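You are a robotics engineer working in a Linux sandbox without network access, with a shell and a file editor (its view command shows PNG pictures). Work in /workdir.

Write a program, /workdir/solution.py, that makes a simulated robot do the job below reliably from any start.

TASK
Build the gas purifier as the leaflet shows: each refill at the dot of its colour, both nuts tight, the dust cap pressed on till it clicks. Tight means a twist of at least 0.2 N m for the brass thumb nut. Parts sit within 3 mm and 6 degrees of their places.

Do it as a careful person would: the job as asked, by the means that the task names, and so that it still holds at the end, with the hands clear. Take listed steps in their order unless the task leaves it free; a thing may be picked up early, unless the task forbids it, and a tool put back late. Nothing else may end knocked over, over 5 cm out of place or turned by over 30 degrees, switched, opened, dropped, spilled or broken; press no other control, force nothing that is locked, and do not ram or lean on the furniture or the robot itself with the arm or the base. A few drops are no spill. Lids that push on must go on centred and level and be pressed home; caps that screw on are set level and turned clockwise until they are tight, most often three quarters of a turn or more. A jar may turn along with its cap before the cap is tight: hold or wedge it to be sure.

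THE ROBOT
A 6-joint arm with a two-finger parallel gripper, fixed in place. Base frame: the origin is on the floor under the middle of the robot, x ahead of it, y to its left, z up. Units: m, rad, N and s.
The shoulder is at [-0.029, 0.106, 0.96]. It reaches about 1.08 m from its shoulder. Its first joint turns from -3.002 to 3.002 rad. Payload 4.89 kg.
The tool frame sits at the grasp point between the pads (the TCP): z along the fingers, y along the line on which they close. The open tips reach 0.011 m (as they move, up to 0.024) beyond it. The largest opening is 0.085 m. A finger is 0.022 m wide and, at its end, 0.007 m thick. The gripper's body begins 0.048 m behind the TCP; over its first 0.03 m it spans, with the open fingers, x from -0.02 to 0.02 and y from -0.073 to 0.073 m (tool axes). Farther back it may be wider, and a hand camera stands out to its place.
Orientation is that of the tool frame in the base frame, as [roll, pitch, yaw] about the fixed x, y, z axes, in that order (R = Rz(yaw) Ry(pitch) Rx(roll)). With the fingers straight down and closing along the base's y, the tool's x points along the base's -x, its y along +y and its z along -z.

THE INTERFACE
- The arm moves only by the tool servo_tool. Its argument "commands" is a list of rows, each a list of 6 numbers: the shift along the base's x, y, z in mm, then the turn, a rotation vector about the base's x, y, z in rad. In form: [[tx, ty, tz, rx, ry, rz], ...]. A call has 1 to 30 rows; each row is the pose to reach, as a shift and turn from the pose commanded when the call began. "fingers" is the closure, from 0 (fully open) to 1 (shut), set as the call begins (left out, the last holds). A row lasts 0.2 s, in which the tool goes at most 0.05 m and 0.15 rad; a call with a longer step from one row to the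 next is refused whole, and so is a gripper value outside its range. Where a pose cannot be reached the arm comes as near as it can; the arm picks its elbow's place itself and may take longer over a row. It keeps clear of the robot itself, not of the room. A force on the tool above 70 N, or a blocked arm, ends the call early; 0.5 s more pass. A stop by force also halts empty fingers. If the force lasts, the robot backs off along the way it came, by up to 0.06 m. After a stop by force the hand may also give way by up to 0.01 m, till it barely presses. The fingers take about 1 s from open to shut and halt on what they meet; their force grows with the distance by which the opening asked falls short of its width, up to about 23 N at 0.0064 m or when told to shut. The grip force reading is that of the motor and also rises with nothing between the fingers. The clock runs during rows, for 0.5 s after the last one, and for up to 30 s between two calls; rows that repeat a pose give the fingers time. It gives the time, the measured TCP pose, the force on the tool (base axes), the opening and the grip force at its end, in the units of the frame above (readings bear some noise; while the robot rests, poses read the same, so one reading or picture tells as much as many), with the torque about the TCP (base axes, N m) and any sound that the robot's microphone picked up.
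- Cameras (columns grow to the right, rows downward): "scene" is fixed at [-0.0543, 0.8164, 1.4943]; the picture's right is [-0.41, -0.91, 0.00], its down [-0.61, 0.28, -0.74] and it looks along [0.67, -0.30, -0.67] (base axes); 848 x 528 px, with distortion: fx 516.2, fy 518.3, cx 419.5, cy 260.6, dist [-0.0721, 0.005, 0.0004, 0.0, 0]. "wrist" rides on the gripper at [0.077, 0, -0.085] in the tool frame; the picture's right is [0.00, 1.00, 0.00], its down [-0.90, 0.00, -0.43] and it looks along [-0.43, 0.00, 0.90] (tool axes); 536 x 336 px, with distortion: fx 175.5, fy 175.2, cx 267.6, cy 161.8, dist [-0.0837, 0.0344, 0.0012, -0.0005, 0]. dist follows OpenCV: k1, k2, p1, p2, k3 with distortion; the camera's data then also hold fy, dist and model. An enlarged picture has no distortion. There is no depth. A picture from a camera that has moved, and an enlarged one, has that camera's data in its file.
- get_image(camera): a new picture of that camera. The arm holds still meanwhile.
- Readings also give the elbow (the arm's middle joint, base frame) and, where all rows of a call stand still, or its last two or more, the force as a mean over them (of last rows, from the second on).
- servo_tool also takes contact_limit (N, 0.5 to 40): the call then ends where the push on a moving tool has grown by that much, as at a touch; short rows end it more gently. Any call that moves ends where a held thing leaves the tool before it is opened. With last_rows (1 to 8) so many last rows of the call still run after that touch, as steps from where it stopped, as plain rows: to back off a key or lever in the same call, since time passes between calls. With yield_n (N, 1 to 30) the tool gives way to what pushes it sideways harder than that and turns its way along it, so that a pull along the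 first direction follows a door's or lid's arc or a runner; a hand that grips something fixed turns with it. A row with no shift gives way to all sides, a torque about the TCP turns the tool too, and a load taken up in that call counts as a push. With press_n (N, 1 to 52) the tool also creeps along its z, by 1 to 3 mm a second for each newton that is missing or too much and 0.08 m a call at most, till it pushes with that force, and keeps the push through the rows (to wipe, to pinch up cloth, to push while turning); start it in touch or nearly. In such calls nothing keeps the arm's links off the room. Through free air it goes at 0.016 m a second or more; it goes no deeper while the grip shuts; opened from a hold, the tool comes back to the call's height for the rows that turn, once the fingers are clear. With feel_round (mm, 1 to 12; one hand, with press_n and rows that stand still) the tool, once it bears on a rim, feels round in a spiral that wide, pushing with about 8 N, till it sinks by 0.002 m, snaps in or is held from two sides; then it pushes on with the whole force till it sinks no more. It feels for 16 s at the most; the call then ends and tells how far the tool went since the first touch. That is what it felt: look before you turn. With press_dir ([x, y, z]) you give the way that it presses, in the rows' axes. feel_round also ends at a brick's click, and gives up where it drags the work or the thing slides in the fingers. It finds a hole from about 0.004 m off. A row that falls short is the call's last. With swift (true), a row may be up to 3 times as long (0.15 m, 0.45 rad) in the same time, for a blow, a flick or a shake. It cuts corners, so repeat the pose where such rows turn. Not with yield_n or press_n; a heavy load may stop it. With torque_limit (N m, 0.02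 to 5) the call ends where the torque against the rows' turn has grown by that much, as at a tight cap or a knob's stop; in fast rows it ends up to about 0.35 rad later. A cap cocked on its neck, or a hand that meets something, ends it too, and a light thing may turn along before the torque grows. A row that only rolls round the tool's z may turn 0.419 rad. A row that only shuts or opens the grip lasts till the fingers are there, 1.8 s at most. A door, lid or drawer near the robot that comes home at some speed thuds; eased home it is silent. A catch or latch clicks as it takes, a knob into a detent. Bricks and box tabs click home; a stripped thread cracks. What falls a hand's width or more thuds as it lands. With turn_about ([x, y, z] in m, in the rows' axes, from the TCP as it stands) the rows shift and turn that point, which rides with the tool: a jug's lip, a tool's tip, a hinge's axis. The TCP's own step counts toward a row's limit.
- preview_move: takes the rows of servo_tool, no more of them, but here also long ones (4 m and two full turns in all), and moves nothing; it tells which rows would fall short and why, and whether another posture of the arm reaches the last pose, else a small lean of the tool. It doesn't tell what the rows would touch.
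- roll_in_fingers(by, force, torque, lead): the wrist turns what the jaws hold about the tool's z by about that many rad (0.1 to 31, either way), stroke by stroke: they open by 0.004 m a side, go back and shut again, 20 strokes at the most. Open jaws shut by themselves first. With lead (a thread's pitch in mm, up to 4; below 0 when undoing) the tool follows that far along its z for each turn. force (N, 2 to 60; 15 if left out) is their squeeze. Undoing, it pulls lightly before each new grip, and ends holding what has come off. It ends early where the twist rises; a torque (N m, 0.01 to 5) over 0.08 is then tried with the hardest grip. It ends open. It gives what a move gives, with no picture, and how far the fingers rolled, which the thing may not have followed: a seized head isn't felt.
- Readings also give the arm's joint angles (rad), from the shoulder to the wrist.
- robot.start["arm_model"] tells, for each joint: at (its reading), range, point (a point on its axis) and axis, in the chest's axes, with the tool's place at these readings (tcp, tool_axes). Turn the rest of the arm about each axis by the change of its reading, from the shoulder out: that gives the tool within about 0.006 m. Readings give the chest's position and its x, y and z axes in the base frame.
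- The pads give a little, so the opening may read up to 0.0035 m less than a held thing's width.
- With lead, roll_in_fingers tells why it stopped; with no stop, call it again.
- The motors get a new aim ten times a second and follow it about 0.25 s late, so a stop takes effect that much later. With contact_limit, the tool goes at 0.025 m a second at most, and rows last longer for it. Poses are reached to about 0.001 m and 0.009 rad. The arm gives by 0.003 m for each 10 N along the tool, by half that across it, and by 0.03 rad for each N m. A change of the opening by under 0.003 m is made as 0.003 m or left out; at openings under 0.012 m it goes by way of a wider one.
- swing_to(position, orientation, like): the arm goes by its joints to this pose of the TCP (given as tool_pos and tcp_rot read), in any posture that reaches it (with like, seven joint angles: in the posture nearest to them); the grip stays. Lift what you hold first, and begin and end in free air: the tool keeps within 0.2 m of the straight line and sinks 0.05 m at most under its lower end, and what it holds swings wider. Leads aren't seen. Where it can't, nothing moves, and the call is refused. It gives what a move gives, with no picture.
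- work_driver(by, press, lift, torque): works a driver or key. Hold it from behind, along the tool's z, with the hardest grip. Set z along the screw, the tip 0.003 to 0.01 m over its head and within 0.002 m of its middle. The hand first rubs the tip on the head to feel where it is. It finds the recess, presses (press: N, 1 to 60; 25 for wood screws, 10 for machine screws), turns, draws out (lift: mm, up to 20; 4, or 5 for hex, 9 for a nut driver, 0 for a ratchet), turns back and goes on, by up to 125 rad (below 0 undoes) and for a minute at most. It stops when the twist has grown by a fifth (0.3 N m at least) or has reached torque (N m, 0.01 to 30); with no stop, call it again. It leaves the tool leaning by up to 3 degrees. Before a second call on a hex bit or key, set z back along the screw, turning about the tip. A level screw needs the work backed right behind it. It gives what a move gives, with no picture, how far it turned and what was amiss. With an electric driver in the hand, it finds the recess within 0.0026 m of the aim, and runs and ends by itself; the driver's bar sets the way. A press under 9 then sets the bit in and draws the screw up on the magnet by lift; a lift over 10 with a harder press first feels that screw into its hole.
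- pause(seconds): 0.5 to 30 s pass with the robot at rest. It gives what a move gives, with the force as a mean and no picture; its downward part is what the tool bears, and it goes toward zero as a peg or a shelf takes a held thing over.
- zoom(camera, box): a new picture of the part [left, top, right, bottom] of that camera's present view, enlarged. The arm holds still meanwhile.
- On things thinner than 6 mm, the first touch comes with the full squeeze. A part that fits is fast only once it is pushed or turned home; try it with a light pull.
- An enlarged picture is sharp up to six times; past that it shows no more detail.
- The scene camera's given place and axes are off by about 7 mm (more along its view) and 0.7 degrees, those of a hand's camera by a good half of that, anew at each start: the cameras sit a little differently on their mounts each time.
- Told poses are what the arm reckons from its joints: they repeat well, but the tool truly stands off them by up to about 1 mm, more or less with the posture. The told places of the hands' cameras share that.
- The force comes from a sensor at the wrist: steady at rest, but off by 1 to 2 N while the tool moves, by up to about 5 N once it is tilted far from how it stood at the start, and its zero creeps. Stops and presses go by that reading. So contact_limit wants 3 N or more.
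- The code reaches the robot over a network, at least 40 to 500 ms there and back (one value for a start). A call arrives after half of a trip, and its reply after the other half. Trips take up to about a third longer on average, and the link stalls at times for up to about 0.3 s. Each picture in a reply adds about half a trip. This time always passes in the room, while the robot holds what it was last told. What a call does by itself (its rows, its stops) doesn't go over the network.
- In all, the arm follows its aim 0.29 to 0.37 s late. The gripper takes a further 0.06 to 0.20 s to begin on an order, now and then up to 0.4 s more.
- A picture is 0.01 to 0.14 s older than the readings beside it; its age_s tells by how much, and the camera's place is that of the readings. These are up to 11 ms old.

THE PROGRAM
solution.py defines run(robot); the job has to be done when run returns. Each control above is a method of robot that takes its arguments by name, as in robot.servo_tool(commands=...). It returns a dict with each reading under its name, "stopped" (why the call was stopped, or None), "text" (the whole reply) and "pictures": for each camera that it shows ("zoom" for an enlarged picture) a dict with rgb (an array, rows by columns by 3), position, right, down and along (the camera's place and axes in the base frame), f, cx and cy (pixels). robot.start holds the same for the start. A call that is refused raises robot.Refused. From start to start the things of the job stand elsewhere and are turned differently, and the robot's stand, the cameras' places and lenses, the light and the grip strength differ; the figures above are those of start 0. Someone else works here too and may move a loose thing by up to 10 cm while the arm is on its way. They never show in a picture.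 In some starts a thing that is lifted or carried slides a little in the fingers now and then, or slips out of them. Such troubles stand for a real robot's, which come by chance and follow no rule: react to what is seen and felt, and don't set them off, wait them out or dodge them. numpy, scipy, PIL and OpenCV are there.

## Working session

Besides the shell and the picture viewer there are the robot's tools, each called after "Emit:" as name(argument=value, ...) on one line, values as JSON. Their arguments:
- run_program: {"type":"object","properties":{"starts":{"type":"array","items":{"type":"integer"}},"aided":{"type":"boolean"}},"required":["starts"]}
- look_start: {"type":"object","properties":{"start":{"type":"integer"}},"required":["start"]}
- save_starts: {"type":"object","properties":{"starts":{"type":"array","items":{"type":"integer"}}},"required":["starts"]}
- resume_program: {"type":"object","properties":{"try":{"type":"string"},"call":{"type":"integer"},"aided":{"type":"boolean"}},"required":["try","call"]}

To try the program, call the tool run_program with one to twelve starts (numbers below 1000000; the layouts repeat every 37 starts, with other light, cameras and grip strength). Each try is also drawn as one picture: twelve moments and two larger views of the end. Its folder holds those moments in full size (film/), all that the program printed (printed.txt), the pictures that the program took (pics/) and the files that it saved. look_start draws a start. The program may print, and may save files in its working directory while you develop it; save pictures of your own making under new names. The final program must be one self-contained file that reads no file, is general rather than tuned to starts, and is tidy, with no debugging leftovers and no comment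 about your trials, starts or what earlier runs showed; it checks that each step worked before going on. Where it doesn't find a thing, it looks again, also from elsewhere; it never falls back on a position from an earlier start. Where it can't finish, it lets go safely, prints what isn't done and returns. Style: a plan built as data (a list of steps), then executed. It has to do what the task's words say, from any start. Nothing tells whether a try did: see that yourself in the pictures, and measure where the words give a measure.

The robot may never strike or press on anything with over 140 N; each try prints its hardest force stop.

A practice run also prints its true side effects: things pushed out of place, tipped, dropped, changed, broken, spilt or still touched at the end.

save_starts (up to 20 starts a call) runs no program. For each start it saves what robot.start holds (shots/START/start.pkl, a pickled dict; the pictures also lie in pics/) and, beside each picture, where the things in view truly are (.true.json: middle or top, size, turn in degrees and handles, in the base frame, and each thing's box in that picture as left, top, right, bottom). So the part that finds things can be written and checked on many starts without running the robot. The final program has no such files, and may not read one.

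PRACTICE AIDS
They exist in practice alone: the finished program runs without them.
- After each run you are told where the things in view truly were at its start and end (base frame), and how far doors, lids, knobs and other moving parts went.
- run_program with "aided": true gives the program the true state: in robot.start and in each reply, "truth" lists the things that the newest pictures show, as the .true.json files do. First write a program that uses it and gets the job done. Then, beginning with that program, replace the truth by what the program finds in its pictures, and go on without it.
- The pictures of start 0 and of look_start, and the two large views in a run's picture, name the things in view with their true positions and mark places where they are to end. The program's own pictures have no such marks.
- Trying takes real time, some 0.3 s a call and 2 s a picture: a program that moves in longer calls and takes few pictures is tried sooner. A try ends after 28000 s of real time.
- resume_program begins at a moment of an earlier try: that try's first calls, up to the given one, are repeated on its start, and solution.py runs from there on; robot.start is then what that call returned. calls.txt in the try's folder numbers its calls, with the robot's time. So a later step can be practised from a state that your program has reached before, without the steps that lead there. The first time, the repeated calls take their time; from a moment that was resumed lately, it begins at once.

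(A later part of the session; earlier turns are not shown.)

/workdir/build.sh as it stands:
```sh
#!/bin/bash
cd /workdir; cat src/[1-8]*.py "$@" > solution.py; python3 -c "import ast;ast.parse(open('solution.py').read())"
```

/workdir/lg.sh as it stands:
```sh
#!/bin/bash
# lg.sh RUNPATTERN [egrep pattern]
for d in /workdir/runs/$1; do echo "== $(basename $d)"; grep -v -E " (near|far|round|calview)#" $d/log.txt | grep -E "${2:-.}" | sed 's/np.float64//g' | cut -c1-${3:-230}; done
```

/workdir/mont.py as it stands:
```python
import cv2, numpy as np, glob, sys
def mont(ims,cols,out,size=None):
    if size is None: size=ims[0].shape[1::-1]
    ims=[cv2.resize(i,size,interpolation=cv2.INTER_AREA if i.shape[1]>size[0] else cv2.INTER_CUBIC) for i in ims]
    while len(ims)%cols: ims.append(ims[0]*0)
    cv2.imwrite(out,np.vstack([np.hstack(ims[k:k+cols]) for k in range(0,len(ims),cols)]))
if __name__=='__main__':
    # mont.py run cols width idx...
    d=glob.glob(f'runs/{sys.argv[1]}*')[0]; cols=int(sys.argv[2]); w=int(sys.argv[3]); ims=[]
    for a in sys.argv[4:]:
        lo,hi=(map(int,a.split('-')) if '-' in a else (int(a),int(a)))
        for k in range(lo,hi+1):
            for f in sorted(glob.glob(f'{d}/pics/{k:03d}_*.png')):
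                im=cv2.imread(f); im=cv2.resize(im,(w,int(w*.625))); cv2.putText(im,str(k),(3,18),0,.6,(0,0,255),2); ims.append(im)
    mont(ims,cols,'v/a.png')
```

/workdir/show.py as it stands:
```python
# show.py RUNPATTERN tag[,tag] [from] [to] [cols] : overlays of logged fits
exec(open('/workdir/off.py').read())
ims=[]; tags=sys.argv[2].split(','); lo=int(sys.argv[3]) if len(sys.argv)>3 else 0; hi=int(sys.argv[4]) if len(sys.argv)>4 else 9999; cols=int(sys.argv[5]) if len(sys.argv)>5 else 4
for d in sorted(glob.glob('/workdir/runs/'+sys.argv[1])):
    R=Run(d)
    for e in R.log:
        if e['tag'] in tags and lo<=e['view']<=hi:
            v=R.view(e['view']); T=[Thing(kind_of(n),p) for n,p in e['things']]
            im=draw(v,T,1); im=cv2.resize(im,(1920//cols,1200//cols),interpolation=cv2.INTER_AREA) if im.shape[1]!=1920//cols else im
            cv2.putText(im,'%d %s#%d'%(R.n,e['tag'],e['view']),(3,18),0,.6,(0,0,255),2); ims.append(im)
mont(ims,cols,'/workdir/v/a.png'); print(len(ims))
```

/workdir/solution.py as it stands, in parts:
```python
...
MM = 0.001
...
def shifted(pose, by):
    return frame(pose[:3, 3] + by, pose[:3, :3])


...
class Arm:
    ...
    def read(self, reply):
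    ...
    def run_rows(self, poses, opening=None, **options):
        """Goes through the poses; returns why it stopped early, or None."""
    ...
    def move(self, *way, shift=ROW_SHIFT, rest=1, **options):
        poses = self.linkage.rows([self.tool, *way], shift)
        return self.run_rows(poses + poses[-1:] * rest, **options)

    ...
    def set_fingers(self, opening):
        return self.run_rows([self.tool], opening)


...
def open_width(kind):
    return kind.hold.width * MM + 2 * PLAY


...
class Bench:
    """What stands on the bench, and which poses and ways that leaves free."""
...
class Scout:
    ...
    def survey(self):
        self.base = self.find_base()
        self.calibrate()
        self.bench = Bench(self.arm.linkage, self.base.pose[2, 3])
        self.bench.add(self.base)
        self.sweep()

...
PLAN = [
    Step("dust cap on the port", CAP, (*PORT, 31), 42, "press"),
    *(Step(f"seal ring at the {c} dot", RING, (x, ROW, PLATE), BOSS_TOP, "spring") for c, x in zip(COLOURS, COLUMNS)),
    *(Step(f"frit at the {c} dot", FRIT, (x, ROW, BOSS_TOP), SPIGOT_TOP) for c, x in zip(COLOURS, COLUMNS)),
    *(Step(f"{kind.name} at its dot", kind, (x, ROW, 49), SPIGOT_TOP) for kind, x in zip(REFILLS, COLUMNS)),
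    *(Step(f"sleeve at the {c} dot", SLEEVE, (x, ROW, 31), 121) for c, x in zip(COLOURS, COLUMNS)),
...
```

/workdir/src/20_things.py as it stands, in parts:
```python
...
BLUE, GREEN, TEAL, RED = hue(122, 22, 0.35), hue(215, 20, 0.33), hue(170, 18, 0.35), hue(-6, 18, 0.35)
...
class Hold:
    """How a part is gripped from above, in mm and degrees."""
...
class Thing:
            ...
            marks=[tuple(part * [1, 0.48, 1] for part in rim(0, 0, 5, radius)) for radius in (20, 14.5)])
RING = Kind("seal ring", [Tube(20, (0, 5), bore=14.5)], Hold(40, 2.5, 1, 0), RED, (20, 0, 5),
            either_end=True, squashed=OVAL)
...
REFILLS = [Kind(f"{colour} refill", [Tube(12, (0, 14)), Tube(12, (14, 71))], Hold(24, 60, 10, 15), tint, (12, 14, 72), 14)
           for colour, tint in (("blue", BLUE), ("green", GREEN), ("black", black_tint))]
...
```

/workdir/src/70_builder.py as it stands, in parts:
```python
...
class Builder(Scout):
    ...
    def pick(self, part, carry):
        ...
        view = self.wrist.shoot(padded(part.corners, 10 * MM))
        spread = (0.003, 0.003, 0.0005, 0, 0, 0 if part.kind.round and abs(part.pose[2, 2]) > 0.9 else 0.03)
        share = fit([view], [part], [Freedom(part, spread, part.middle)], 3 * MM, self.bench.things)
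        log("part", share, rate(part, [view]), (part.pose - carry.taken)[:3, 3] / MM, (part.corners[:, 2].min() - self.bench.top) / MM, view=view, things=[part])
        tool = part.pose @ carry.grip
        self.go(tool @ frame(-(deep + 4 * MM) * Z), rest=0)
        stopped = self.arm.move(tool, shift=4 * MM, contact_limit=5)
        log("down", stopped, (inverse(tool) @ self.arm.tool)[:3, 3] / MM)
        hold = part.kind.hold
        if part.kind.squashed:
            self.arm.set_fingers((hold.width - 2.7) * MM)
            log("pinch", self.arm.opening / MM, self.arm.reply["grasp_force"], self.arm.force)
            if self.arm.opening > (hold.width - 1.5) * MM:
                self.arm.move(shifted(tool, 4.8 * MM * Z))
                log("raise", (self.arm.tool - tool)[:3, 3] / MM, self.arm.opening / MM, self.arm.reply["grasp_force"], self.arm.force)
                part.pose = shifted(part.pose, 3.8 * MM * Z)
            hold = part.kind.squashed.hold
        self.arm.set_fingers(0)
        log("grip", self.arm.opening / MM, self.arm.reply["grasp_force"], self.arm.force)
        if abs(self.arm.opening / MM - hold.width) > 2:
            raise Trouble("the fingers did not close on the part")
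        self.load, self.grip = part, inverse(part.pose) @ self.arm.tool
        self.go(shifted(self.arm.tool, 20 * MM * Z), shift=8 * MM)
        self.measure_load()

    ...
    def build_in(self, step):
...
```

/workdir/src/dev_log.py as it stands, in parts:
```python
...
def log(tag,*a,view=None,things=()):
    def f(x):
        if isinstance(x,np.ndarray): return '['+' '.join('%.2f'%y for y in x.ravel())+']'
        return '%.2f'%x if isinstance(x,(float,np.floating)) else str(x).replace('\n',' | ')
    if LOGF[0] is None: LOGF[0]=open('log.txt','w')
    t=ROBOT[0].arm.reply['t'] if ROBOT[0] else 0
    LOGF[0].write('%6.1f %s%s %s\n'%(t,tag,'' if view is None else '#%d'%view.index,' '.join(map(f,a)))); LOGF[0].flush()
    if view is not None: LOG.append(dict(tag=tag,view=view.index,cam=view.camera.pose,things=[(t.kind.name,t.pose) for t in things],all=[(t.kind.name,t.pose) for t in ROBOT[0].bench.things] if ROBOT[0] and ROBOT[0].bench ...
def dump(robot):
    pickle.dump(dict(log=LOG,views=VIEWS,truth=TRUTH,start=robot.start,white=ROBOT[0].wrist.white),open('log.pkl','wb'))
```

View /workdir/start0/pics/000_scene.png

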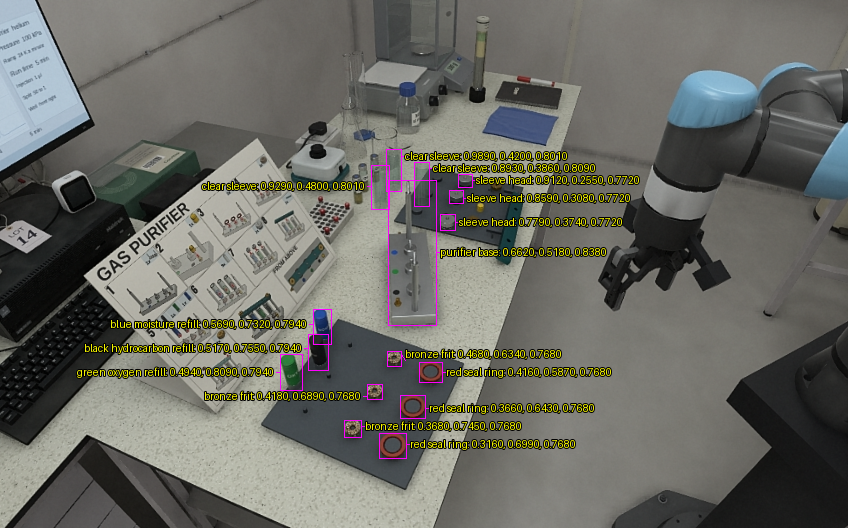

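```bash
cd /workdir && ls; ls runs | tr '\n' ' '; ls v | head -80 | tr '\n' ' '; cat src/explore_lib.py; ./lg.sh '023_*' 'pinch|raise|grip |down' 200
```

```text
build.sh
g.py
lg.sh
m1.py
m2.py
m3.py
mont.py
mz.py
off.py
pics
rect.py
runs
shots
show.py
solution.py
src
start0
t1.py
v
003_start9 004_start9 005_start9 006_start9 007_start14 007_start31 008_start11 008_start12 008_start13 008_start15 008_start21 008_start23 008_start24 008_start27 008_start29 008_start32 008_start6 008_start8 009_start0 009_start1 009_start2 009_start4 010_start1 011_start22 011_start24 011_start3 011_start8 012_start0 012_start1 012_start2 012_start4 013_start0 014_start0 015_start0 016_start0 017_start0 018_start0 019_start2 020_start2 021_start0 022_start0 023_start0 023_start1 023_start2 023_start4 a.png b.png cal.pkl m0.png m12.png m16.png m4.png m8.png o1.txt o2.txt r0.png r12.png r24.png r36.png spread.py t2.py t3.py t4.py t5.py t6.py x.pkl import numpy as np, cv2, time, pickle
from scipy.spatial.transform import Rotation as Rot
def Rz(a): return Rot.from_rotvec([0,0,a]).as_matrix()
def down(az):
    x=np.array([np.cos(az),np.sin(az),0]); z=np.array([0,0,-1.]); return np.stack([x,np.cross(z,x),z],1)
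class A:
    def __init__(s,robot):
        s.r=robot; s.take(robot.start); s.cp,s.cR=s.p.copy(),s.R.copy(); s.log=[]
    def take(s,r):
        s.last=r; s.p=np.array(r['tool_pos']); s.R=Rot.from_euler('xyz',r['tcp_rot']).as_matrix()
    def move(s,p,R=None,step=0.045,fingers=None,hold=1,**kw):
        p=np.array(p,float); R=s.cR if R is None else R
        while True:
            d=p-s.cp; w=Rot.from_matrix(R@s.cR.T).as_rotvec()
            n=max(1,int(np.ceil(max(np.linalg.norm(d)/step,np.linalg.norm(w)/0.14))))
            m=min(n,30-hold)
            rows=[list(np.r_[d*1000*k/n,w*k/n]) for k in range(1,m+1)]
            rows+=[rows[-1]]*hold
            if fingers is not None: kw['fingers']=fingers
            t0=time.time()
            r=s.r.servo_tool(commands=[[float(x) for x in a] for a in rows],**kw); s.take(r); s.dt=time.time()-t0
            if r['stopped']:
                s.cp,s.cR=s.p.copy(),s.R.copy(); return r
            s.cp=s.cp+d*m/n; s.cR=Rot.from_rotvec(w*m/n).as_matrix()@s.cR
            if m==n: return r
    def err(s): return np.round((s.p-s.cp)*1000,2), np.round(Rot.from_matrix(s.R@s.cR.T).as_rotvec()*1000,1)
    def zoom(s,cam,P,times,name=''):
        c=s.r.start['pictures'][cam]
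        if cam=='wrist':
            R0=Rot.from_euler('xyz',s.r.start['tcp_rot']).as_matrix(); p0=np.array(s.r.start['tool_pos'])
            P=p0+R0@(s.R.T@(np.array(P)-s.p))
        u=proj(c,np.array(P)); h,w=c['rgb'].shape[:2]
        bw,bh=w/times/2,h/times/2
        u=np.clip(u,[bw,bh],[w-bw,h-bh])
        t0=time.time()
        r=s.r.zoom(camera=cam,box=[int(round(x)) for x in (u[0]-bw,u[1]-bh,u[0]+bw,u[1]+bh)]); s.dt=time.time()-t0
        z=dict(r['pictures']['zoom']); z.update(name=name,p=s.p,R=s.R,q=s.last['joint angles'],cam=cam,truth=r.get('truth')); s.log.append(z); return z
    def save(s): pickle.dump(s.log,open('log.pkl','wb'))
def proj(p,P):
    d=P-p['position']; x=d@p['right']; y=d@p['down']; z=d@p['along']
    x=x/z;y=y/z
    if 'dist' in p:
        k1,k2,p1,p2,k3=p['dist']; r=x*x+y*y; s=1+k1*r+k2*r*r+k3*r**3
        x,y=x*s+2*p1*x*y+p2*(r+2*x*x), y*s+p1*(r+2*y*y)+2*p2*x*y
    return np.stack([p['f']*x+p['cx'],p.get('fy',p['f'])*y+p['cy']],-1)
== 023_start0
  94.0 down None [-0.26 0.32 -0.27]
  95.3 grip 14.80 22.70 [0.60 1.10 -0.10]
 130.6 down None [-0.29 -0.12 0.52]
 131.7 pinch 39.80 4.30 [0.50 0.10 0.40]
 132.8 raise [0.08 0.24 5.08] 37.10 0.00 [0.30 0.10 -0.30]
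 134.3 grip 0.00 17.20 [0.90 0.20 -0.20]
 148.2 down None [0.07 -0.40 -0.11]
 150.1 pinch 39.80 6.40 [0.60 0.50 0.50]
 151.1 raise [0.06 0.10 4.51] 36.30 0.10 [0.10 1.30 0.30]
 152.6 grip 9.40 22.50 [-3.00 3.40 4.80]
 167.6 down None [0.14 0.21 0.82]
 169.3 pinch 39.80 6.20 [1.10 0.60 1.00]
 170.3 raise [-0.33 -0.60 5.08] 36.30 0.20 [0.90 0.70 0.00]
 171.8 grip 0.00 15.50 [0.60 0.20 0.20]
== 023_start1
 104.1 down None [-0.29 0.45 -0.11]
 105.5 grip 14.80 21.30 [-0.40 -0.60 -0.40]
 143.2 down None [0.27 -0.23 0.68]
 145.1 pinch 40.10 5.90 [-0.30 -0.10 0.20]
 146.1 raise [-0.90 -0.36 5.42] 36.50 0.00 [-0.10 -0.30 0.10]
 147.7 grip 0.00 15.20 [-0.50 -0.40 -0.40]
 162.3 down None [-0.21 0.20 0.22]
 163.5 pinch 38.80 2.80 [-0.50 -0.20 0.60]
 164.5 raise [0.14 -0.02 4.98] 37.20 0.00 [-0.40 -0.20 -0.60]
 166.1 grip 0.00 16.70 [-0.70 -0.50 0.20]
 180.7 down None [-0.13 0.13 -0.13]
 182.7 pinch 39.50 6.00 [-0.40 -0.20 0.60]
 183.8 raise [-0.02 0.08 5.03] 36.50 0.20 [-0.40 -0.40 -0.10]
 185.3 grip 0.00 17.80 [-0.40 -0.20 0.20]
== 023_start2
  99.3 down None [0.31 0.07 0.95]
 100.9 grip 14.90 41.40 [0.30 -0.40 1.00]
 133.7 down None [-0.18 0.26 -0.44]
 135.7 pinch 40.10 11.90 [1.00 0.40 0.20]
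 136.8 raise [0.12 0.11 4.24] 36.50 0.10 [1.20 -0.20 0.10]
 138.4 grip 0.00 33.00 [0.40 -0.20 0.50]
 153.4 down None [-0.14 -0.17 0.17]
 154.9 pinch 38.90 5.20 [0.80 0.00 1.10]
 155.9 raise [0.21 -0.26 5.33] 37.20 0.00 [0.50 -0.30 0.10]
 157.5 grip 0.00 31.10 [0.50 0.10 0.50]
 172.0 down None [-0.18 -0.07 -0.41]
 173.4 pinch 40.10 8.70 [0.40 -0.20 0.30]
 174.5 raise [0.07 0.10 4.31] 37.20 0.10 [0.70 0.00 0.50]
 176.3 grip 0.00 29.50 [0.60 -0.20 0.00]
== 023_start4
 100.1 down None [0.24 -0.12 0.58]
 101.6 grip 14.70 25.90 [0.10 0.20 -0.60]
 135.9 down None [0.62 -0.17 0.22]
 138.2 pinch 38.80 5.80 [0.60 -0.20 -0.20]
 139.5 raise [0.53 0.38 4.38] 47.30 0.10 [0.20 -0.20 -0.30]
 141.0 grip 0.00 20.70 [0.00 0.00 -0.20]
 157.2 down None [0.04 0.48 0.44]
 158.7 pinch 38.80 3.60 [1.20 -0.40 0.10]
 159.9 raise [-0.04 0.10 4.66] 37.10 0.10 [0.40 0.00 -0.30]
 161.5 grip 0.00 19.40 [0.50 -0.10 -0.40]
 178.0 down None [-0.42 0.49 0.26]
 179.6 pinch 39.90 5.90 [1.10 -1.00 0.20]
 180.8 raise [-0.62 -0.34 5.04] 37.10 0.00 [0.40 -0.20 -0.40]
 182.4 grip 0.00 15.90 [1.20 -3.90 8.50]
```

```bash
cd /workdir && head -12 runs/023_start0/calls.txt | cut -c1-200; tail -3 runs/023_start0/calls.txt | cut -c1-200; cat off.py; cat runs/022_start0/printed.txt | cut -c1-200 | head -60
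```

```text
1 0.1 s zoom
2 5.9 s servo_tool
3 6.0 s zoom
4 7.4 s servo_tool
5 7.5 s zoom
6 11.4 s servo_tool
7 11.5 s zoom
8 15.5 s servo_tool
9 15.6 s zoom
10 18.1 s servo_tool
11 18.2 s zoom
12 21.0 s servo_tool
109 171.8 s servo_tool
110 173.5 s servo_tool
111 174.8 s servo_tool
import glob,pickle,sys,time,json
for f in sorted(glob.glob('/workdir/src/[1-8]*.py')): exec(compile(open(f).read(),f,'exec'))
from mont import mont
class FakeRobot:
    def __init__(s,start): s.start=start
class Run:
    def __init__(s,d):
        d=glob.glob(f'/workdir/runs/{d}')[0] if not d.startswith('/') else d
        s.d=d; s.n=int(d.split('start')[1]); s.D=D=pickle.load(open(d+'/log.pkl','rb')); s.arm=Arm(FakeRobot(D['start']))
        s.C={k:Camera(s.arm,k) for k in ('wrist','scene')}; s.W=s.C['wrist']; s.files=sorted(glob.glob(d+'/pics/*_zoom.png')); s.log=D['log']; s.cache={}
        for e in s.log:
            if e['tag']=='cal': s.W.pose=e['cam']; s.base=Thing(BASE,e['things'][0][1])
        first=[e for e in s.log if e['tag']=='first']
        if first: s.W.balance(s.view(first[0]['view']).rgb)
        if 'white' in D: s.W.white=D['white']
    def view(s,k):
        if k not in s.cache:
            e=s.D['views'][k]; s.cache[k]=View(s.C[e['name']],dict(e,rgb=cv2.imread(s.files[k])[...,::-1].copy()),e['tool'],e['opening'])
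        return s.cache[k]
    def views(s,*tags): return [s.view(e['view']) for e in s.log if e['tag'] in tags]
    @property
    def truth(s):
        J=json.load(open(glob.glob(f'/workdir/shots/{s.n%37}/**/*scene.true.json',recursive=True)[0])); return J if isinstance(J,list) else J['things']
    @property
    def zone(s):
        c=s.base.middle; c[2]=s.base.pose[2,3]; out=unit((c-s.arm.linkage.root)*[1,1,0]); return frame(c,axes_from(np.cross(out,Z),Z))
def kind_of(name): return next(k for k in globals().values() if isinstance(k,Kind) and k.name==name) if 'refill' not in name else next(k for k in REFILLS if k.name==name)
def draw(view,things,k=1,others=()):
    im=cv2.resize(view.rgb[...,::-1],None,fx=k,fy=k,interpolation=cv2.INTER_CUBIC).copy()
    for t in things:
        p,_=open_edges(view,t,others)
        for u in view.project(apply(t.pose,p)): cv2.circle(im,tuple(np.rint((u+.5)*k-.5).astype(int).tolist()),0 if k<2 else 1,(255,0,255),-1)
    return im
class Old(Run):
    def __init__(s,d):
        s.d=d; s.n=int(d.split('start')[1]); D=pickle.load(open(d+'/log.pkl','rb')); s.arm=Arm(FakeRobot(pickle.load(open(f'shots/{s.n}/start.pkl','rb'))))
        s.C={k:Camera(s.arm,k) for k in ('wrist','scene')}; s.W=s.C['wrist']; s.files=sorted(glob.glob(d+'/pics/*_zoom.png')); s.cache={}
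        s.D=dict(views=D['log']); s.log=[dict(tag={'survey':'near'}.get(e['tag'],e['tag']),view=k) for k,e in enumerate(D['log'])]
        s.W.pose,_,bp=pickle.load(open('v/cal.pkl','rb'))[d.replace('/workdir/','')]; s.base=Thing(BASE,shifted(bp,-.001*Z)); s.W.balance(*[v.rgb for v in s.views('near')])
OLD=sorted(glob.glob('runs/00[78]_*'),key=lambda d:int(d.split('start')[1]))
def runs(*pats):
    for p in pats:
        for d in (OLD if p=='old' else sorted(glob.glob('/workdir/runs/'+p))):
            R=Old(d) if '/007_' in d or '/008_' in d else Run(d)
            R.W.balance(*[v.rgb for v in R.views('near','far')]); yield R
def patch(view,things,size=.12,px=240,others=()):
    c=view.project(things[0].middle); k=px/(size*view.scale(things[0].middle)); A=np.array([[k,0,px/2-k*c[0]],[0,k,px/2-k*c[1]]])
    im=cv2.warpAffine(view.rgb[...,::-1],A,(px,px),flags=cv2.INTER_CUBIC)
    for t in things:
        p,_=open_edges(view,t,others)
        for u in view.project(apply(t.pose,p)): cv2.circle(im,tuple(np.rint((u-c)*k+px/2).astype(int).tolist()),0,(255,0,255),-1)
    return im
z788.9 49.9/0.0N | z789.2 39.8/22.5N | z794.5 18.7/22.5N | z794.5 18.7/22.8N | z811.4 18.7/22.7N | z795.7 18.7/23.5N | z795.7 49.9/0.0N | z812.0 49.9/0.1N
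z788.9 49.9/0.1N | z789.0 39.8/22.7N | z794.3 19.1/22.9N | z794.5 19.1/22.9N | z811.6 19.1/22.8N | z796.0 19.1/22.2N | z796.1 49.9/0.1N | z811.8 49.9/0.1N
z789.3 49.9/0.1N | z789.6 39.4/22.1N | z796.1 18.7/22.6N | z796.1 18.7/22.9N | z811.1 18.7/22.7N | z796.0 18.7/22.4N | z795.1 49.9/0.1N | z812.5 49.9/0.0N
z789.4 49.9/0.0N | z789.8 26.1/23.0N | z792.4 26.1/22.5N | z792.5 26.1/23.0N | z812.1 26.1/23.0N | z795.4 26.1/23.0N | z796.2 49.9/0.1N | z812.5 49.9/0.1N
z788.6 49.5/0.0N | z788.7 38.6/22.4N | z792.2 33.1/21.3N | z792.4 33.1/20.8N | z813.3 0.0/17.4N LEFT | z795.6 0.0/17.5N | z795.6 50.3/0.1N | z811.3 50.3/0.0N
Traceback (most recent call last):
  File "solution.py", line 13, in run
    to(P,.812); o=[f(to(P,.7889)),f(fing(0)),f(to(P,z,2)),f(sv([[0]*6]*2))]; pic(); o+=[f(to(P,.812,4))]; pic(); o+=[f(to(P,.7955)),f(fing(50)),f(to(P,.812))]; pic()
    ~~^^^^^^^^
  File "solution.py", line 8, in to
    return sv([list(d*(i+1)/n)+[0,0,0] for i in range(n)]+[list(d)+[0,0,0]],**k)
  File "solution.py", line 3, in sv
    def sv(rows,**k): R[0]=robot.servo_tool(commands=rows,**k); return R[0]
                           ~~~~~~~~~~~~~~~~^^^^^^^^^^^^^^^^^^^
Refused: row 2 steps farther than a row can; nothing moved
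```

```bash
cd /workdir && python3 - <<'EOF'
import re
s=open('src/70_builder.py').read()
old=s[s.index("        hold = part.kind.hold\n        if part.kind.squashed:"):s.index("        if abs(self.arm.opening / MM - hold.width) > 2:")]
new='''        hold = part.kind.hold
        self.arm.set_fingers(0)
        log("grip", self.arm.opening / MM, self.arm.reply["grasp_force"], self.arm.force)
        if part.kind.squashed:
            if self.arm.opening > (hold.width - 2) * MM:
                self.arm.run_rows([shifted(tool, 6.3 * MM * Z)] * 4)
                log("raise", (self.arm.tool - tool)[:3, 3] / MM, self.arm.opening / MM, self.arm.reply["grasp_force"], self.arm.force)
                part.pose = shifted(part.pose, 3.8 * MM * Z)
            hold = part.kind.squashed.hold
'''
s=s.replace(old,new)
open('src/70_builder.py','w').write(s)
s=open('src/20_things.py').read()
s=s.replace('Hold(40, 2.5, 1, 0), RED','Hold(40, 2.5, 1.8, 0), RED')
open('src/20_things.py','w').write(s)
EOF
cat > src/dev_ckpt.py <<'EOF'


import base64, zlib, copy, io
CALLS=[0]
class Counted:
    def __init__(s,robot,start): s._r=robot; s.start=start; s.Refused=robot.Refused
    def __getattr__(s,n):
        f=getattr(s._r,n)
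        def g(**k):
            r=f(**k); CALLS[0]+=1; return r
        return g
KINDS={k.name:k for k in [*[v for v in list(globals().values()) if isinstance(v,Kind)],*REFILLS]}
class P(pickle.Pickler):
    def persistent_id(s,o): return ('kind',o.name) if isinstance(o,Kind) else None
class U(pickle.Unpickler):
    def persistent_load(s,p): return KINDS[p[1]]
def pack(B,extra):
    st=dict(B.robot.start); st['pictures']={k:dict(v,rgb=v['rgb'].shape) for k,v in st['pictures'].items()}; st.pop('truth',None)
    b=B.bench; ids={id(t):i for i,t in enumerate(b.things)}
    D=dict(start=st,cam=B.wrist.pose,white=B.wrist.white,top=b.top,things=[(t.kind,dict((k,v) for k,v in t.__dict__.items() if k!='kind')) for t in b.things],base=ids[id(B.base)],
           maps=[m.astype(np.float32) for m in (b.clutter,b.boards,b.bare)],reply={k:v for k,v in B.arm.reply.items() if k not in('pictures','truth')},calls=CALLS[0],extra=extra)
    f=io.BytesIO(); P(f).dump(D); return zlib.compress(f.getvalue())
def checkpoint(B,k):
    open('ck%02d_call%d.bin'%(k,CALLS[0]),'wb').write(pack(B,k))
def restore(robot,blob):
    D=U(io.BytesIO(zlib.decompress(base64.b64decode(blob)))).load(); st=D['start']
    for v in st['pictures'].values(): v['rgb']=np.full(v['rgb'],128,np.uint8)
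    B=Builder(Counted(robot,st)); B.wrist.pose,B.wrist.white=D['cam'],D['white']; B.arm.read(D['reply']); CALLS[0]=D['calls']
    b=B.bench=Bench(B.arm.linkage,D['top']); b.clutter,b.boards,b.bare=[m.astype(float) for m in D['maps']]
    for kind,d in D['things']:
        t=Thing(kind,d['pose']); t.__dict__.update(d); b.things.append(t)
    B.base=b.things[D['base']]
    return B,D['extra']
STATE=None; ONLY=None
EOF
cat > src/dev_run.py <<'EOF'

def run(robot):
    import traceback
    first=0
    if STATE: B,first=restore(robot,STATE)
    else: B=Builder(Counted(robot,robot.start))
    ROBOT[0]=B
    try:
        if not STATE: B.survey()
        fails=0
        for k,step in enumerate(PLAN):
            if k<first or (ONLY and k not in ONLY): continue
            log('STEP',k,step.title,'call',CALLS[0]); checkpoint(B,k)
            try: B.build_in(step)
            except Trouble as e:
                log('TROUBLE',e); fails+=1; B.load=None; B.arm.set_fingers(open_width(step.kind)); B.arm.move(shifted(B.arm.tool,.05*Z))
                if fails>3: break
        checkpoint(B,k+1)
    except Exception as e:
        traceback.print_exc(); log('ERROR',repr(e))
    dump(B.robot)
EOF
cat > dev.sh <<'EOF'
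#!/bin/bash
# dev.sh [RUNDIR STEP|-] [ONLY python expr] [runfile]
cd /workdir; : > /tmp/dev_state.py
if [ -n "$1" ] && [ "$1" != "-" ]; then f=$(ls runs/$1/ck$(printf %02d $2)_*); echo "STATE='$(base64 -w0 $f)'" >> /tmp/dev_state.py; echo $f; fi
[ -n "$3" ] && echo "ONLY=$3" >> /tmp/dev_state.py
./build.sh src/dev_log.py src/dev_ckpt.py /tmp/dev_state.py ${4:-src/dev_run.py}
EOF
chmod +x dev.sh; ./dev.sh - - 'range(1,10)'; wc solution.py
```

```text
 1607  8996 75712 solution.py
```

Emit:
run_program(starts=[0,1,2,4], aided=true)

```text
start 0: the program ran to its end; ended at 183 s after 125 calls; force stops 0; side effects: none; picture: runs/024_start0/film.png
truly, at the start (base frame, m): purifier base middle [0.662, 0.518, 0.838], turned 160.0 degrees; red seal ring middle [0.316, 0.699, 0.768], turned -48.0 degrees; bronze frit middle [0.368, 0.745, 0.768], turned -48.0 degrees; blue moisture refill middle [0.569, 0.732, 0.794], turned -38.0 degrees; clear sleeve middle [0.893, 0.386, 0.809], turned 33.0 degrees; sleeve head middle [0.779, 0.374, 0.772], turned 81.0 degrees; red seal ring middle [0.366, 0.643, 0.768], turned -48.0 degrees; bronze frit middle [0.418, 0.689, 0.768], turned -48.0 degrees; green oxygen refill middle [0.494, 0.809, 0.794], turned -31.0 degrees; clear sleeve middle [0.989, 0.42, 0.801], turned 163.0 degrees; sleeve head middle [0.859, 0.308, 0.772], turned -45.0 degrees; red seal ring middle [0.416, 0.587, 0.768], turned -48.0 degrees; bronze frit middle [0.468, 0.634, 0.768], turned -48.0 degrees; black hydrocarbon refill middle [0.517, 0.755, 0.794], turned 144.0 degrees; clear sleeve middle [0.929, 0.48, 0.801], turned -27.0 degrees; sleeve head middle [0.912, 0.255, 0.772], turned -45.0 degrees
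truly, at the end (base frame, m): purifier base middle [0.662, 0.518, 0.838], turned 160.0 degrees; red seal ring middle [0.314, 0.7, 0.768], turned -48.0 degrees; bronze frit middle [0.711, 0.497, 0.795], turned -167.0 degrees; blue moisture refill middle [0.568, 0.732, 0.794], turned -38.0 degrees; clear sleeve middle [0.893, 0.386, 0.809], turned 33.0 degrees; sleeve head middle [0.779, 0.374, 0.772], turned 81.0 degrees; red seal ring middle [0.726, 0.506, 0.796], turned 124.0 degrees; bronze frit middle [0.417, 0.69, 0.768], turned -48.0 degrees; green oxygen refill middle [0.493, 0.809, 0.794], turned -30.0 degrees; clear sleeve middle [0.989, 0.42, 0.801], turned 163.0 degrees; sleeve head middle [0.859, 0.308, 0.772], turned -45.0 degrees; red seal ring middle [0.416, 0.587, 0.768], turned -45.0 degrees; bronze frit middle [0.465, 0.606, 0.77], turned -49.0 degrees; black hydrocarbon refill middle [0.516, 0.755, 0.794], turned 144.0 degrees; clear sleeve middle [0.929, 0.48, 0.801], turned -27.0 degrees; sleeve head middle [0.912, 0.255, 0.772], turned -45.0 degrees

start 1: the program ran to its end; ended at 387 s after 247 calls; force stops 0; side effects: none; picture: runs/024_start1/film.png
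truly, at the start (base frame, m): purifier base middle [0.61, 0.444, 0.838], turned 62.0 degrees; red seal ring middle [0.29, 0.66, 0.768], turned -46.0 degrees; bronze frit middle [0.34, 0.709, 0.768], turned -46.0 degrees; blue moisture refill middle [0.527, 0.649, 0.794], turned 17.0 degrees; clear sleeve middle [0.781, 0.565, 0.801], turned -138.0 degrees; sleeve head middle [0.771, 0.325, 0.772], turned -45.0 degrees; red seal ring middle [0.342, 0.606, 0.768], turned -46.0 degrees; bronze frit middle [0.393, 0.655, 0.768], turned -46.0 degrees; green oxygen refill middle [0.463, 0.77, 0.794], turned 170.0 degrees; clear sleeve middle [0.964, 0.375, 0.801], turned -93.0 degrees; sleeve head middle [0.824, 0.272, 0.772], turned -45.0 degrees; red seal ring middle [0.395, 0.552, 0.768], turned -46.0 degrees; bronze frit middle [0.445, 0.601, 0.768], turned -46.0 degrees; black hydrocarbon refill middle [0.48, 0.711, 0.794], turned -70.0 degrees; clear sleeve middle [0.919, 0.302, 0.809], turned 71.0 degrees; sleeve head middle [0.877, 0.219, 0.772], turned -45.0 degrees
truly, at the end (base frame, m): purifier base middle [0.61, 0.443, 0.838], turned 62.0 degrees; red seal ring middle [0.611, 0.451, 0.786], turned 61.0 degrees; bronze frit middle [0.61, 0.452, 0.795], turned 34.0 degrees; blue moisture refill middle [0.582, 0.398, 0.836], turned 69.0 degrees; clear sleeve middle [0.781, 0.565, 0.801], turned -138.0 degrees; sleeve head middle [0.771, 0.325, 0.772], turned -45.0 degrees; red seal ring middle [0.332, 0.611, 0.768], turned -45.0 degrees; bronze frit middle [0.582, 0.398, 0.795], turned 4.0 degrees; green oxygen refill middle [0.611, 0.452, 0.836], turned -95.0 degrees; clear sleeve middle [0.964, 0.375, 0.801], turned -93.0 degrees; sleeve head middle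 [0.824, 0.272, 0.772], turned -45.0 degrees; red seal ring middle [0.396, 0.551, 0.768], turned -44.0 degrees; bronze frit middle [0.64, 0.505, 0.795], turned -6.0 degrees; black hydrocarbon refill middle [0.639, 0.504, 0.836], turned -27.0 degrees; clear sleeve middle [0.919, 0.302, 0.809], turned 71.0 degrees; sleeve head middle [0.877, 0.219, 0.772], turned -45.0 degrees

start 2: the program ran to its end; ended at 395 s after 261 calls; force stops 0; side effects: none; picture: runs/024_start2/film.png
truly, at the start (base frame, m): purifier base middle [0.656, 0.51, 0.838], turned -65.0 degrees; red seal ring middle [0.331, 0.699, 0.768], turned -45.0 degrees; bronze frit middle [0.38, 0.749, 0.768], turned -45.0 degrees; blue moisture refill middle [0.55, 0.706, 0.794], turned -45.0 degrees; clear sleeve middle [0.98, 0.431, 0.801], turned -121.0 degrees; sleeve head middle [0.802, 0.398, 0.772], turned -118.0 degrees; red seal ring middle [0.384, 0.646, 0.768], turned -45.0 degrees; bronze frit middle [0.433, 0.695, 0.768], turned -45.0 degrees; green oxygen refill middle [0.468, 0.822, 0.794], turned -36.0 degrees; clear sleeve middle [0.806, 0.541, 0.801], turned 76.0 degrees; sleeve head middle [0.859, 0.308, 0.772], turned -45.0 degrees; red seal ring middle [0.437, 0.593, 0.768], turned -45.0 degrees; bronze frit middle [0.486, 0.642, 0.768], turned -45.0 degrees; black hydrocarbon refill middle [0.509, 0.778, 0.794], turned 168.0 degrees; clear sleeve middle [0.936, 0.32, 0.809], turned -101.0 degrees; sleeve head middle [0.912, 0.255, 0.772], turned -45.0 degrees
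truly, at the end (base frame, m): purifier base middle [0.656, 0.51, 0.838], turned -65.0 degrees; red seal ring middle [0.662, 0.505, 0.785], turned -39.0 degrees; bronze frit middle [0.662, 0.505, 0.795], turned -83.0 degrees; blue moisture refill middle [0.637, 0.559, 0.836], turned -22.0 degrees; clear sleeve middle [0.98, 0.431, 0.801], turned -121.0 degrees; sleeve head middle [0.802, 0.398, 0.772], turned -118.0 degrees; red seal ring middle [0.637, 0.559, 0.779], turned -28.0 degrees; bronze frit middle [0.636, 0.559, 0.795], turned -131.0 degrees; green oxygen refill middle [0.662, 0.505, 0.836], turned -31.0 degrees; clear sleeve middle [0.806, 0.541, 0.801], turned 76.0 degrees; sleeve head middle [0.859, 0.308, 0.772], turned -45.0 degrees; red seal ring middle [0.482, 0.569, 0.76], turned 163.0 degrees; bronze frit middle [0.688, 0.45, 0.795], turned -23.0 degrees; black hydrocarbon refill middle [0.688, 0.451, 0.836], turned 133.0 degrees; clear sleeve middle [0.936, 0.32, 0.809], turned -101.0 degrees; sleeve head middle [0.912, 0.255, 0.772], turned -45.0 degrees

start 4: the program ran to its end; ended at 436 s after 259 calls; force stops 0; side effects: none; picture: runs/024_start4/film.png
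truly, at the start (base frame, m): purifier base middle [0.52, 0.537, 0.838], turned 68.0 degrees; red seal ring middle [0.214, 0.728, 0.768], turned -47.0 degrees; bronze frit middle [0.265, 0.776, 0.768], turned -47.0 degrees; blue moisture refill middle [0.472, 0.739, 0.794], turned 176.0 degrees; clear sleeve middle [0.735, 0.592, 0.801], turned 8.0 degrees; sleeve head middle [0.7, 0.396, 0.772], turned -45.0 degrees; red seal ring middle [0.266, 0.673, 0.768], turned -47.0 degrees; bronze frit middle [0.316, 0.722, 0.768], turned -47.0 degrees; green oxygen refill middle [0.29, 0.946, 0.786], turned 86.0 degrees; clear sleeve middle [0.902, 0.39, 0.801], turned 156.0 degrees; sleeve head middle [0.753, 0.343, 0.772], turned -45.0 degrees; red seal ring middle [0.317, 0.619, 0.768], turned -47.0 degrees; bronze frit middle [0.368, 0.667, 0.768], turned -47.0 degrees; black hydrocarbon refill middle [0.426, 0.813, 0.794], turned 161.0 degrees; clear sleeve middle [0.749, 0.481, 0.809], turned 126.0 degrees; sleeve head middle [0.806, 0.29, 0.772], turned -45.0 degrees
truly, at the end (base frame, m): purifier base middle [0.518, 0.537, 0.838], turned 68.0 degrees; red seal ring middle [0.518, 0.545, 0.787], turned -13.0 degrees; bronze frit middle [0.495, 0.489, 0.795], turned 2.0 degrees; blue moisture refill middle [0.496, 0.489, 0.836], turned -54.0 degrees; clear sleeve middle [0.735, 0.592, 0.801], turned 8.0 degrees; sleeve head middle [0.7, 0.396, 0.772], turned -45.0 degrees; red seal ring middle [0.496, 0.489, 0.786], turned -4.0 degrees; bronze frit middle [0.518, 0.545, 0.795], turned 40.0 degrees; green oxygen refill middle [0.29, 0.946, 0.786], turned 86.0 degrees; sleeve head middle [0.753, 0.343, 0.772], turned -45.0 degrees; red seal ring middle [0.54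, 0.6, 0.787], turned 102.0 degrees; bronze frit middle [0.541, 0.6, 0.795], turned 102.0 degrees; black hydrocarbon refill middle [0.541, 0.6, 0.836], turned -101.0 degrees; clear sleeve middle [0.749, 0.481, 0.809], turned 126.0 degrees; sleeve head middle [0.806, 0.29, 0.772], turned -45.0 degrees; teal clamp bar middle [0.668, 0.258, 0.772], turned -45.0 degrees
```

```bash
cd /workdir && ./lg.sh '024_*' 'STEP|TROUBLE|raise|grip |down|heard|sprung|guide|insert|feel|check|entry|load' 130 | awk '/STEP [4-9]/{skip=1} /^==/{skip=0} !skip'
```

```text
== 024_start0
  47.8 STEP 1 seal ring at the blue dot call 42
  80.6 down None [-0.17 0.12 -0.05]
  82.5 grip 39.80 22.70 [0.10 0.30 0.90]
  83.6 raise [0.02 -0.80 5.75] 9.70 11.00 [0.70 0.20 0.80]
  83.6 TROUBLE the fingers did not close on the part
  86.5 STEP 2 seal ring at the green dot call 56
  98.0 down None [-0.23 0.64 -0.76]
  99.6 grip 10.10 23.00 [4.30 -3.10 5.70]
  99.6 TROUBLE the fingers did not close on the part
 102.8 STEP 3 seal ring at the black dot call 69
 113.9 down None [-0.57 -0.08 -0.85]
 115.8 grip 40.20 22.90 [0.20 0.30 5.30]
 117.6 raise [-0.43 0.01 6.05] 10.10 23.10 [0.60 0.80 1.00]
 117.6 TROUBLE the fingers did not close on the part
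== 024_start1
  51.0 STEP 1 seal ring at the blue dot call 42
  94.5 down None [0.13 -0.04 -0.44]
  95.8 grip 40.10 21.60 [-0.70 0.30 0.50]
  97.4 raise [1.45 -1.02 7.94] 10.40 21.90 [1.90 -2.40 4.60]
  97.4 TROUBLE the fingers did not close on the part
 101.0 STEP 2 seal ring at the green dot call 56
 112.8 down None [0.00 0.23 0.77]
 114.9 grip 39.50 21.60 [-0.20 0.10 0.00]
 116.5 raise [-0.23 0.34 7.23] 19.20 21.80 [-0.70 -1.30 2.30]
 118.0 load#29 0.42 [0.23 -0.30 0.16] [0.19 9.75 0.55] 19.20
 125.4 load#31 0.22 [-0.78 0.11 -0.05] [-0.04 -2.58 -0.06] 8.00
 127.2 entry [1.40 0.68 22.72]
 128.5 insert stopped in row 4:  [0.97 -0.07 19.02] [0.90 -0.10 -2.70] [-0.02 -0.05 0.00]
 130.1 sprung#33 40.90
 132.4 guide stopped in row 6:  [0.58 -0.56 0.92] [1.10 0.50 0.30]
 135.1 check#34 0.74 0.60 [0.01 0.00 -0.53]
 135.1 STEP 3 seal ring at the black dot call 83
 148.1 down None [-0.19 0.24 0.24]
 150.2 grip 40.10 21.60 [-1.20 -0.50 0.70]
 152.4 raise [0.04 -0.40 7.06] 19.20 21.90 [-1.30 0.10 2.00]
 154.0 load#39 0.72 [-0.64 -1.07 -0.02] [0.24 0.67 -0.36] 19.20
 154.0 TROUBLE there is no free way for the arm
== 024_start2
  50.2 STEP 1 seal ring at the blue dot call 42
  88.2 down None [0.51 -0.46 0.60]
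  89.8 grip 40.10 40.40 [-0.20 1.00 0.80]
  91.4 raise [-0.08 0.21 6.20] 18.70 40.90 [0.20 -0.80 -0.10]
  93.0 load#25 0.41 [-0.95 -0.58 -0.05] [-0.04 -1.32 -0.82] 18.70
  99.8 load#27 0.18 [1.09 -0.25 -0.01] [0.17 -2.56 0.14] 35.30
 101.7 entry [-0.02 -0.31 16.93]
 103.3 insert None [0.10 -0.03 11.13] [0.30 -0.40 0.60] [0.05 0.03 0.01]
 104.9 sprung#29 40.80
 106.7 guide None [-0.08 0.28 1.43] [1.30 -0.20 -0.30]
 109.5 check#30 0.92 0.84 [-0.38 0.28 -0.96]
 109.5 STEP 2 seal ring at the green dot call 69
 123.0 down None [-0.29 -0.06 0.09]
 124.6 grip 38.40 40.20 [0.60 0.40 0.60]
 126.4 raise [0.40 0.22 6.01] 18.50 41.10 [0.30 -0.70 0.40]
 127.9 load#35 0.75 [-0.62 -0.49 -0.02] [0.01 -2.30 -0.51] 18.50
 134.4 load#37 0.25 [0.57 0.33 0.05] [-0.04 2.37 0.06] 7.90
 136.2 entry [-0.78 -0.13 25.94]
 137.5 insert stopped in row 3:  [-0.78 -0.13 25.74] [0.20 -0.20 3.00] [-0.06 0.07 0.01]
 139.9 sprung#39 41.50
 142.5 guide None [-0.25 0.07 0.84] [0.70 -0.90 0.20]
 145.2 check#40 0.35 0.57 [0.60 0.81 0.00]
 145.2 STEP 3 seal ring at the black dot call 96
 157.7 down None [-0.54 0.05 0.46]
 159.9 grip 39.60 39.70 [0.40 0.10 0.70]
 161.5 raise [0.01 0.35 6.94] 18.70 40.70 [0.50 -0.80 2.60]
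 163.1 load#45 0.77 [-0.35 -0.24 0.03] [-0.46 4.72 -2.27] 18.70
 165.5 heard heard: thud
 165.5 TROUBLE stopped in row 7: the held thing left the tool; the commanded pose is now the measured one
== 024_start4
  57.1 STEP 1 seal ring at the blue dot call 42
  90.1 down None [0.43 0.53 -0.24]
  92.0 grip 38.80 25.90 [0.50 -0.60 0.60]
  93.7 raise [-0.18 0.69 5.94] 18.90 25.30 [0.70 -0.20 -0.40]
  95.3 load#25 0.25 [0.58 -0.25 0.01] [0.06 -1.39 0.01] 18.90
 102.7 load#27 0.55 [0.56 0.50 0.06] [-0.07 1.79 0.29] 8.00
 105.1 entry [1.36 -1.90 22.39]
 106.5 insert stopped in row 3:  [1.35 -0.99 18.57] [4.50 2.90 -7.00] [0.08 -0.04 -0.04]
 108.6 sprung#29 40.90
 111.1 guide None [-1.62 1.24 3.80] [0.50 -0.50 0.30]
 114.1 check#30 0.39 0.63 [0.77 -0.11 -0.26]
 114.1 STEP 2 seal ring at the green dot call 69
 128.4 down None [-0.03 0.21 0.12]
 130.5 grip 39.90 25.70 [0.80 -0.50 2.50]
 132.2 raise [-0.09 0.10 7.28] 19.20 25.80 [0.20 -0.40 2.50]
 133.9 load#35 0.73 [-0.47 1.40 -0.04] [-0.08 -0.34 1.66] 19.20
 142.3 load#37 0.25 [-0.13 0.04 0.01] [-0.06 1.15 -0.24] 8.00
 144.8 entry [0.73 -0.07 22.38]
 146.6 insert stopped in row 5:  [0.70 -0.50 15.28] [2.80 1.40 -4.70] [0.06 0.06 -0.02]
 149.1 sprung#39 40.90
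 151.2 guide None [-0.73 1.64 2.79] [0.40 0.00 -0.20]
 154.2 check#40 0.34 0.64 [-0.35 -0.19 0.78]
 154.2 STEP 3 seal ring at the black dot call 96
 168.9 down None [-0.12 -0.53 -1.15]
 170.6 grip 38.80 25.60 [0.40 0.20 0.30]
 172.2 raise [0.12 0.04 6.65] 18.50 25.90 [-0.20 -0.90 2.70]
 174.0 load#45 0.65 [0.44 0.95 0.12] [-0.11 10.21 0.40] 18.50
 182.2 load#47 0.42 [-1.00 0.40 -0.04] [0.04 0.11 0.72] 8.00
 184.5 entry [0.11 -0.23 23.27]
 186.6 insert stopped in row 7:  [0.91 -0.94 15.57] [0.60 0.10 -2.40] [0.03 -0.01 0.01]
 188.2 sprung#49 40.90
 190.5 guide None [-0.13 -0.29 0.77] [0.20 -1.10 0.10]
 193.6 check#50 0.41 0.64 [-0.59 -0.26 0.00]
```

```bash
cd /workdir && python3 show.py '024_start[24]' load,sprung,check 25 40 4
```

```text
16
```

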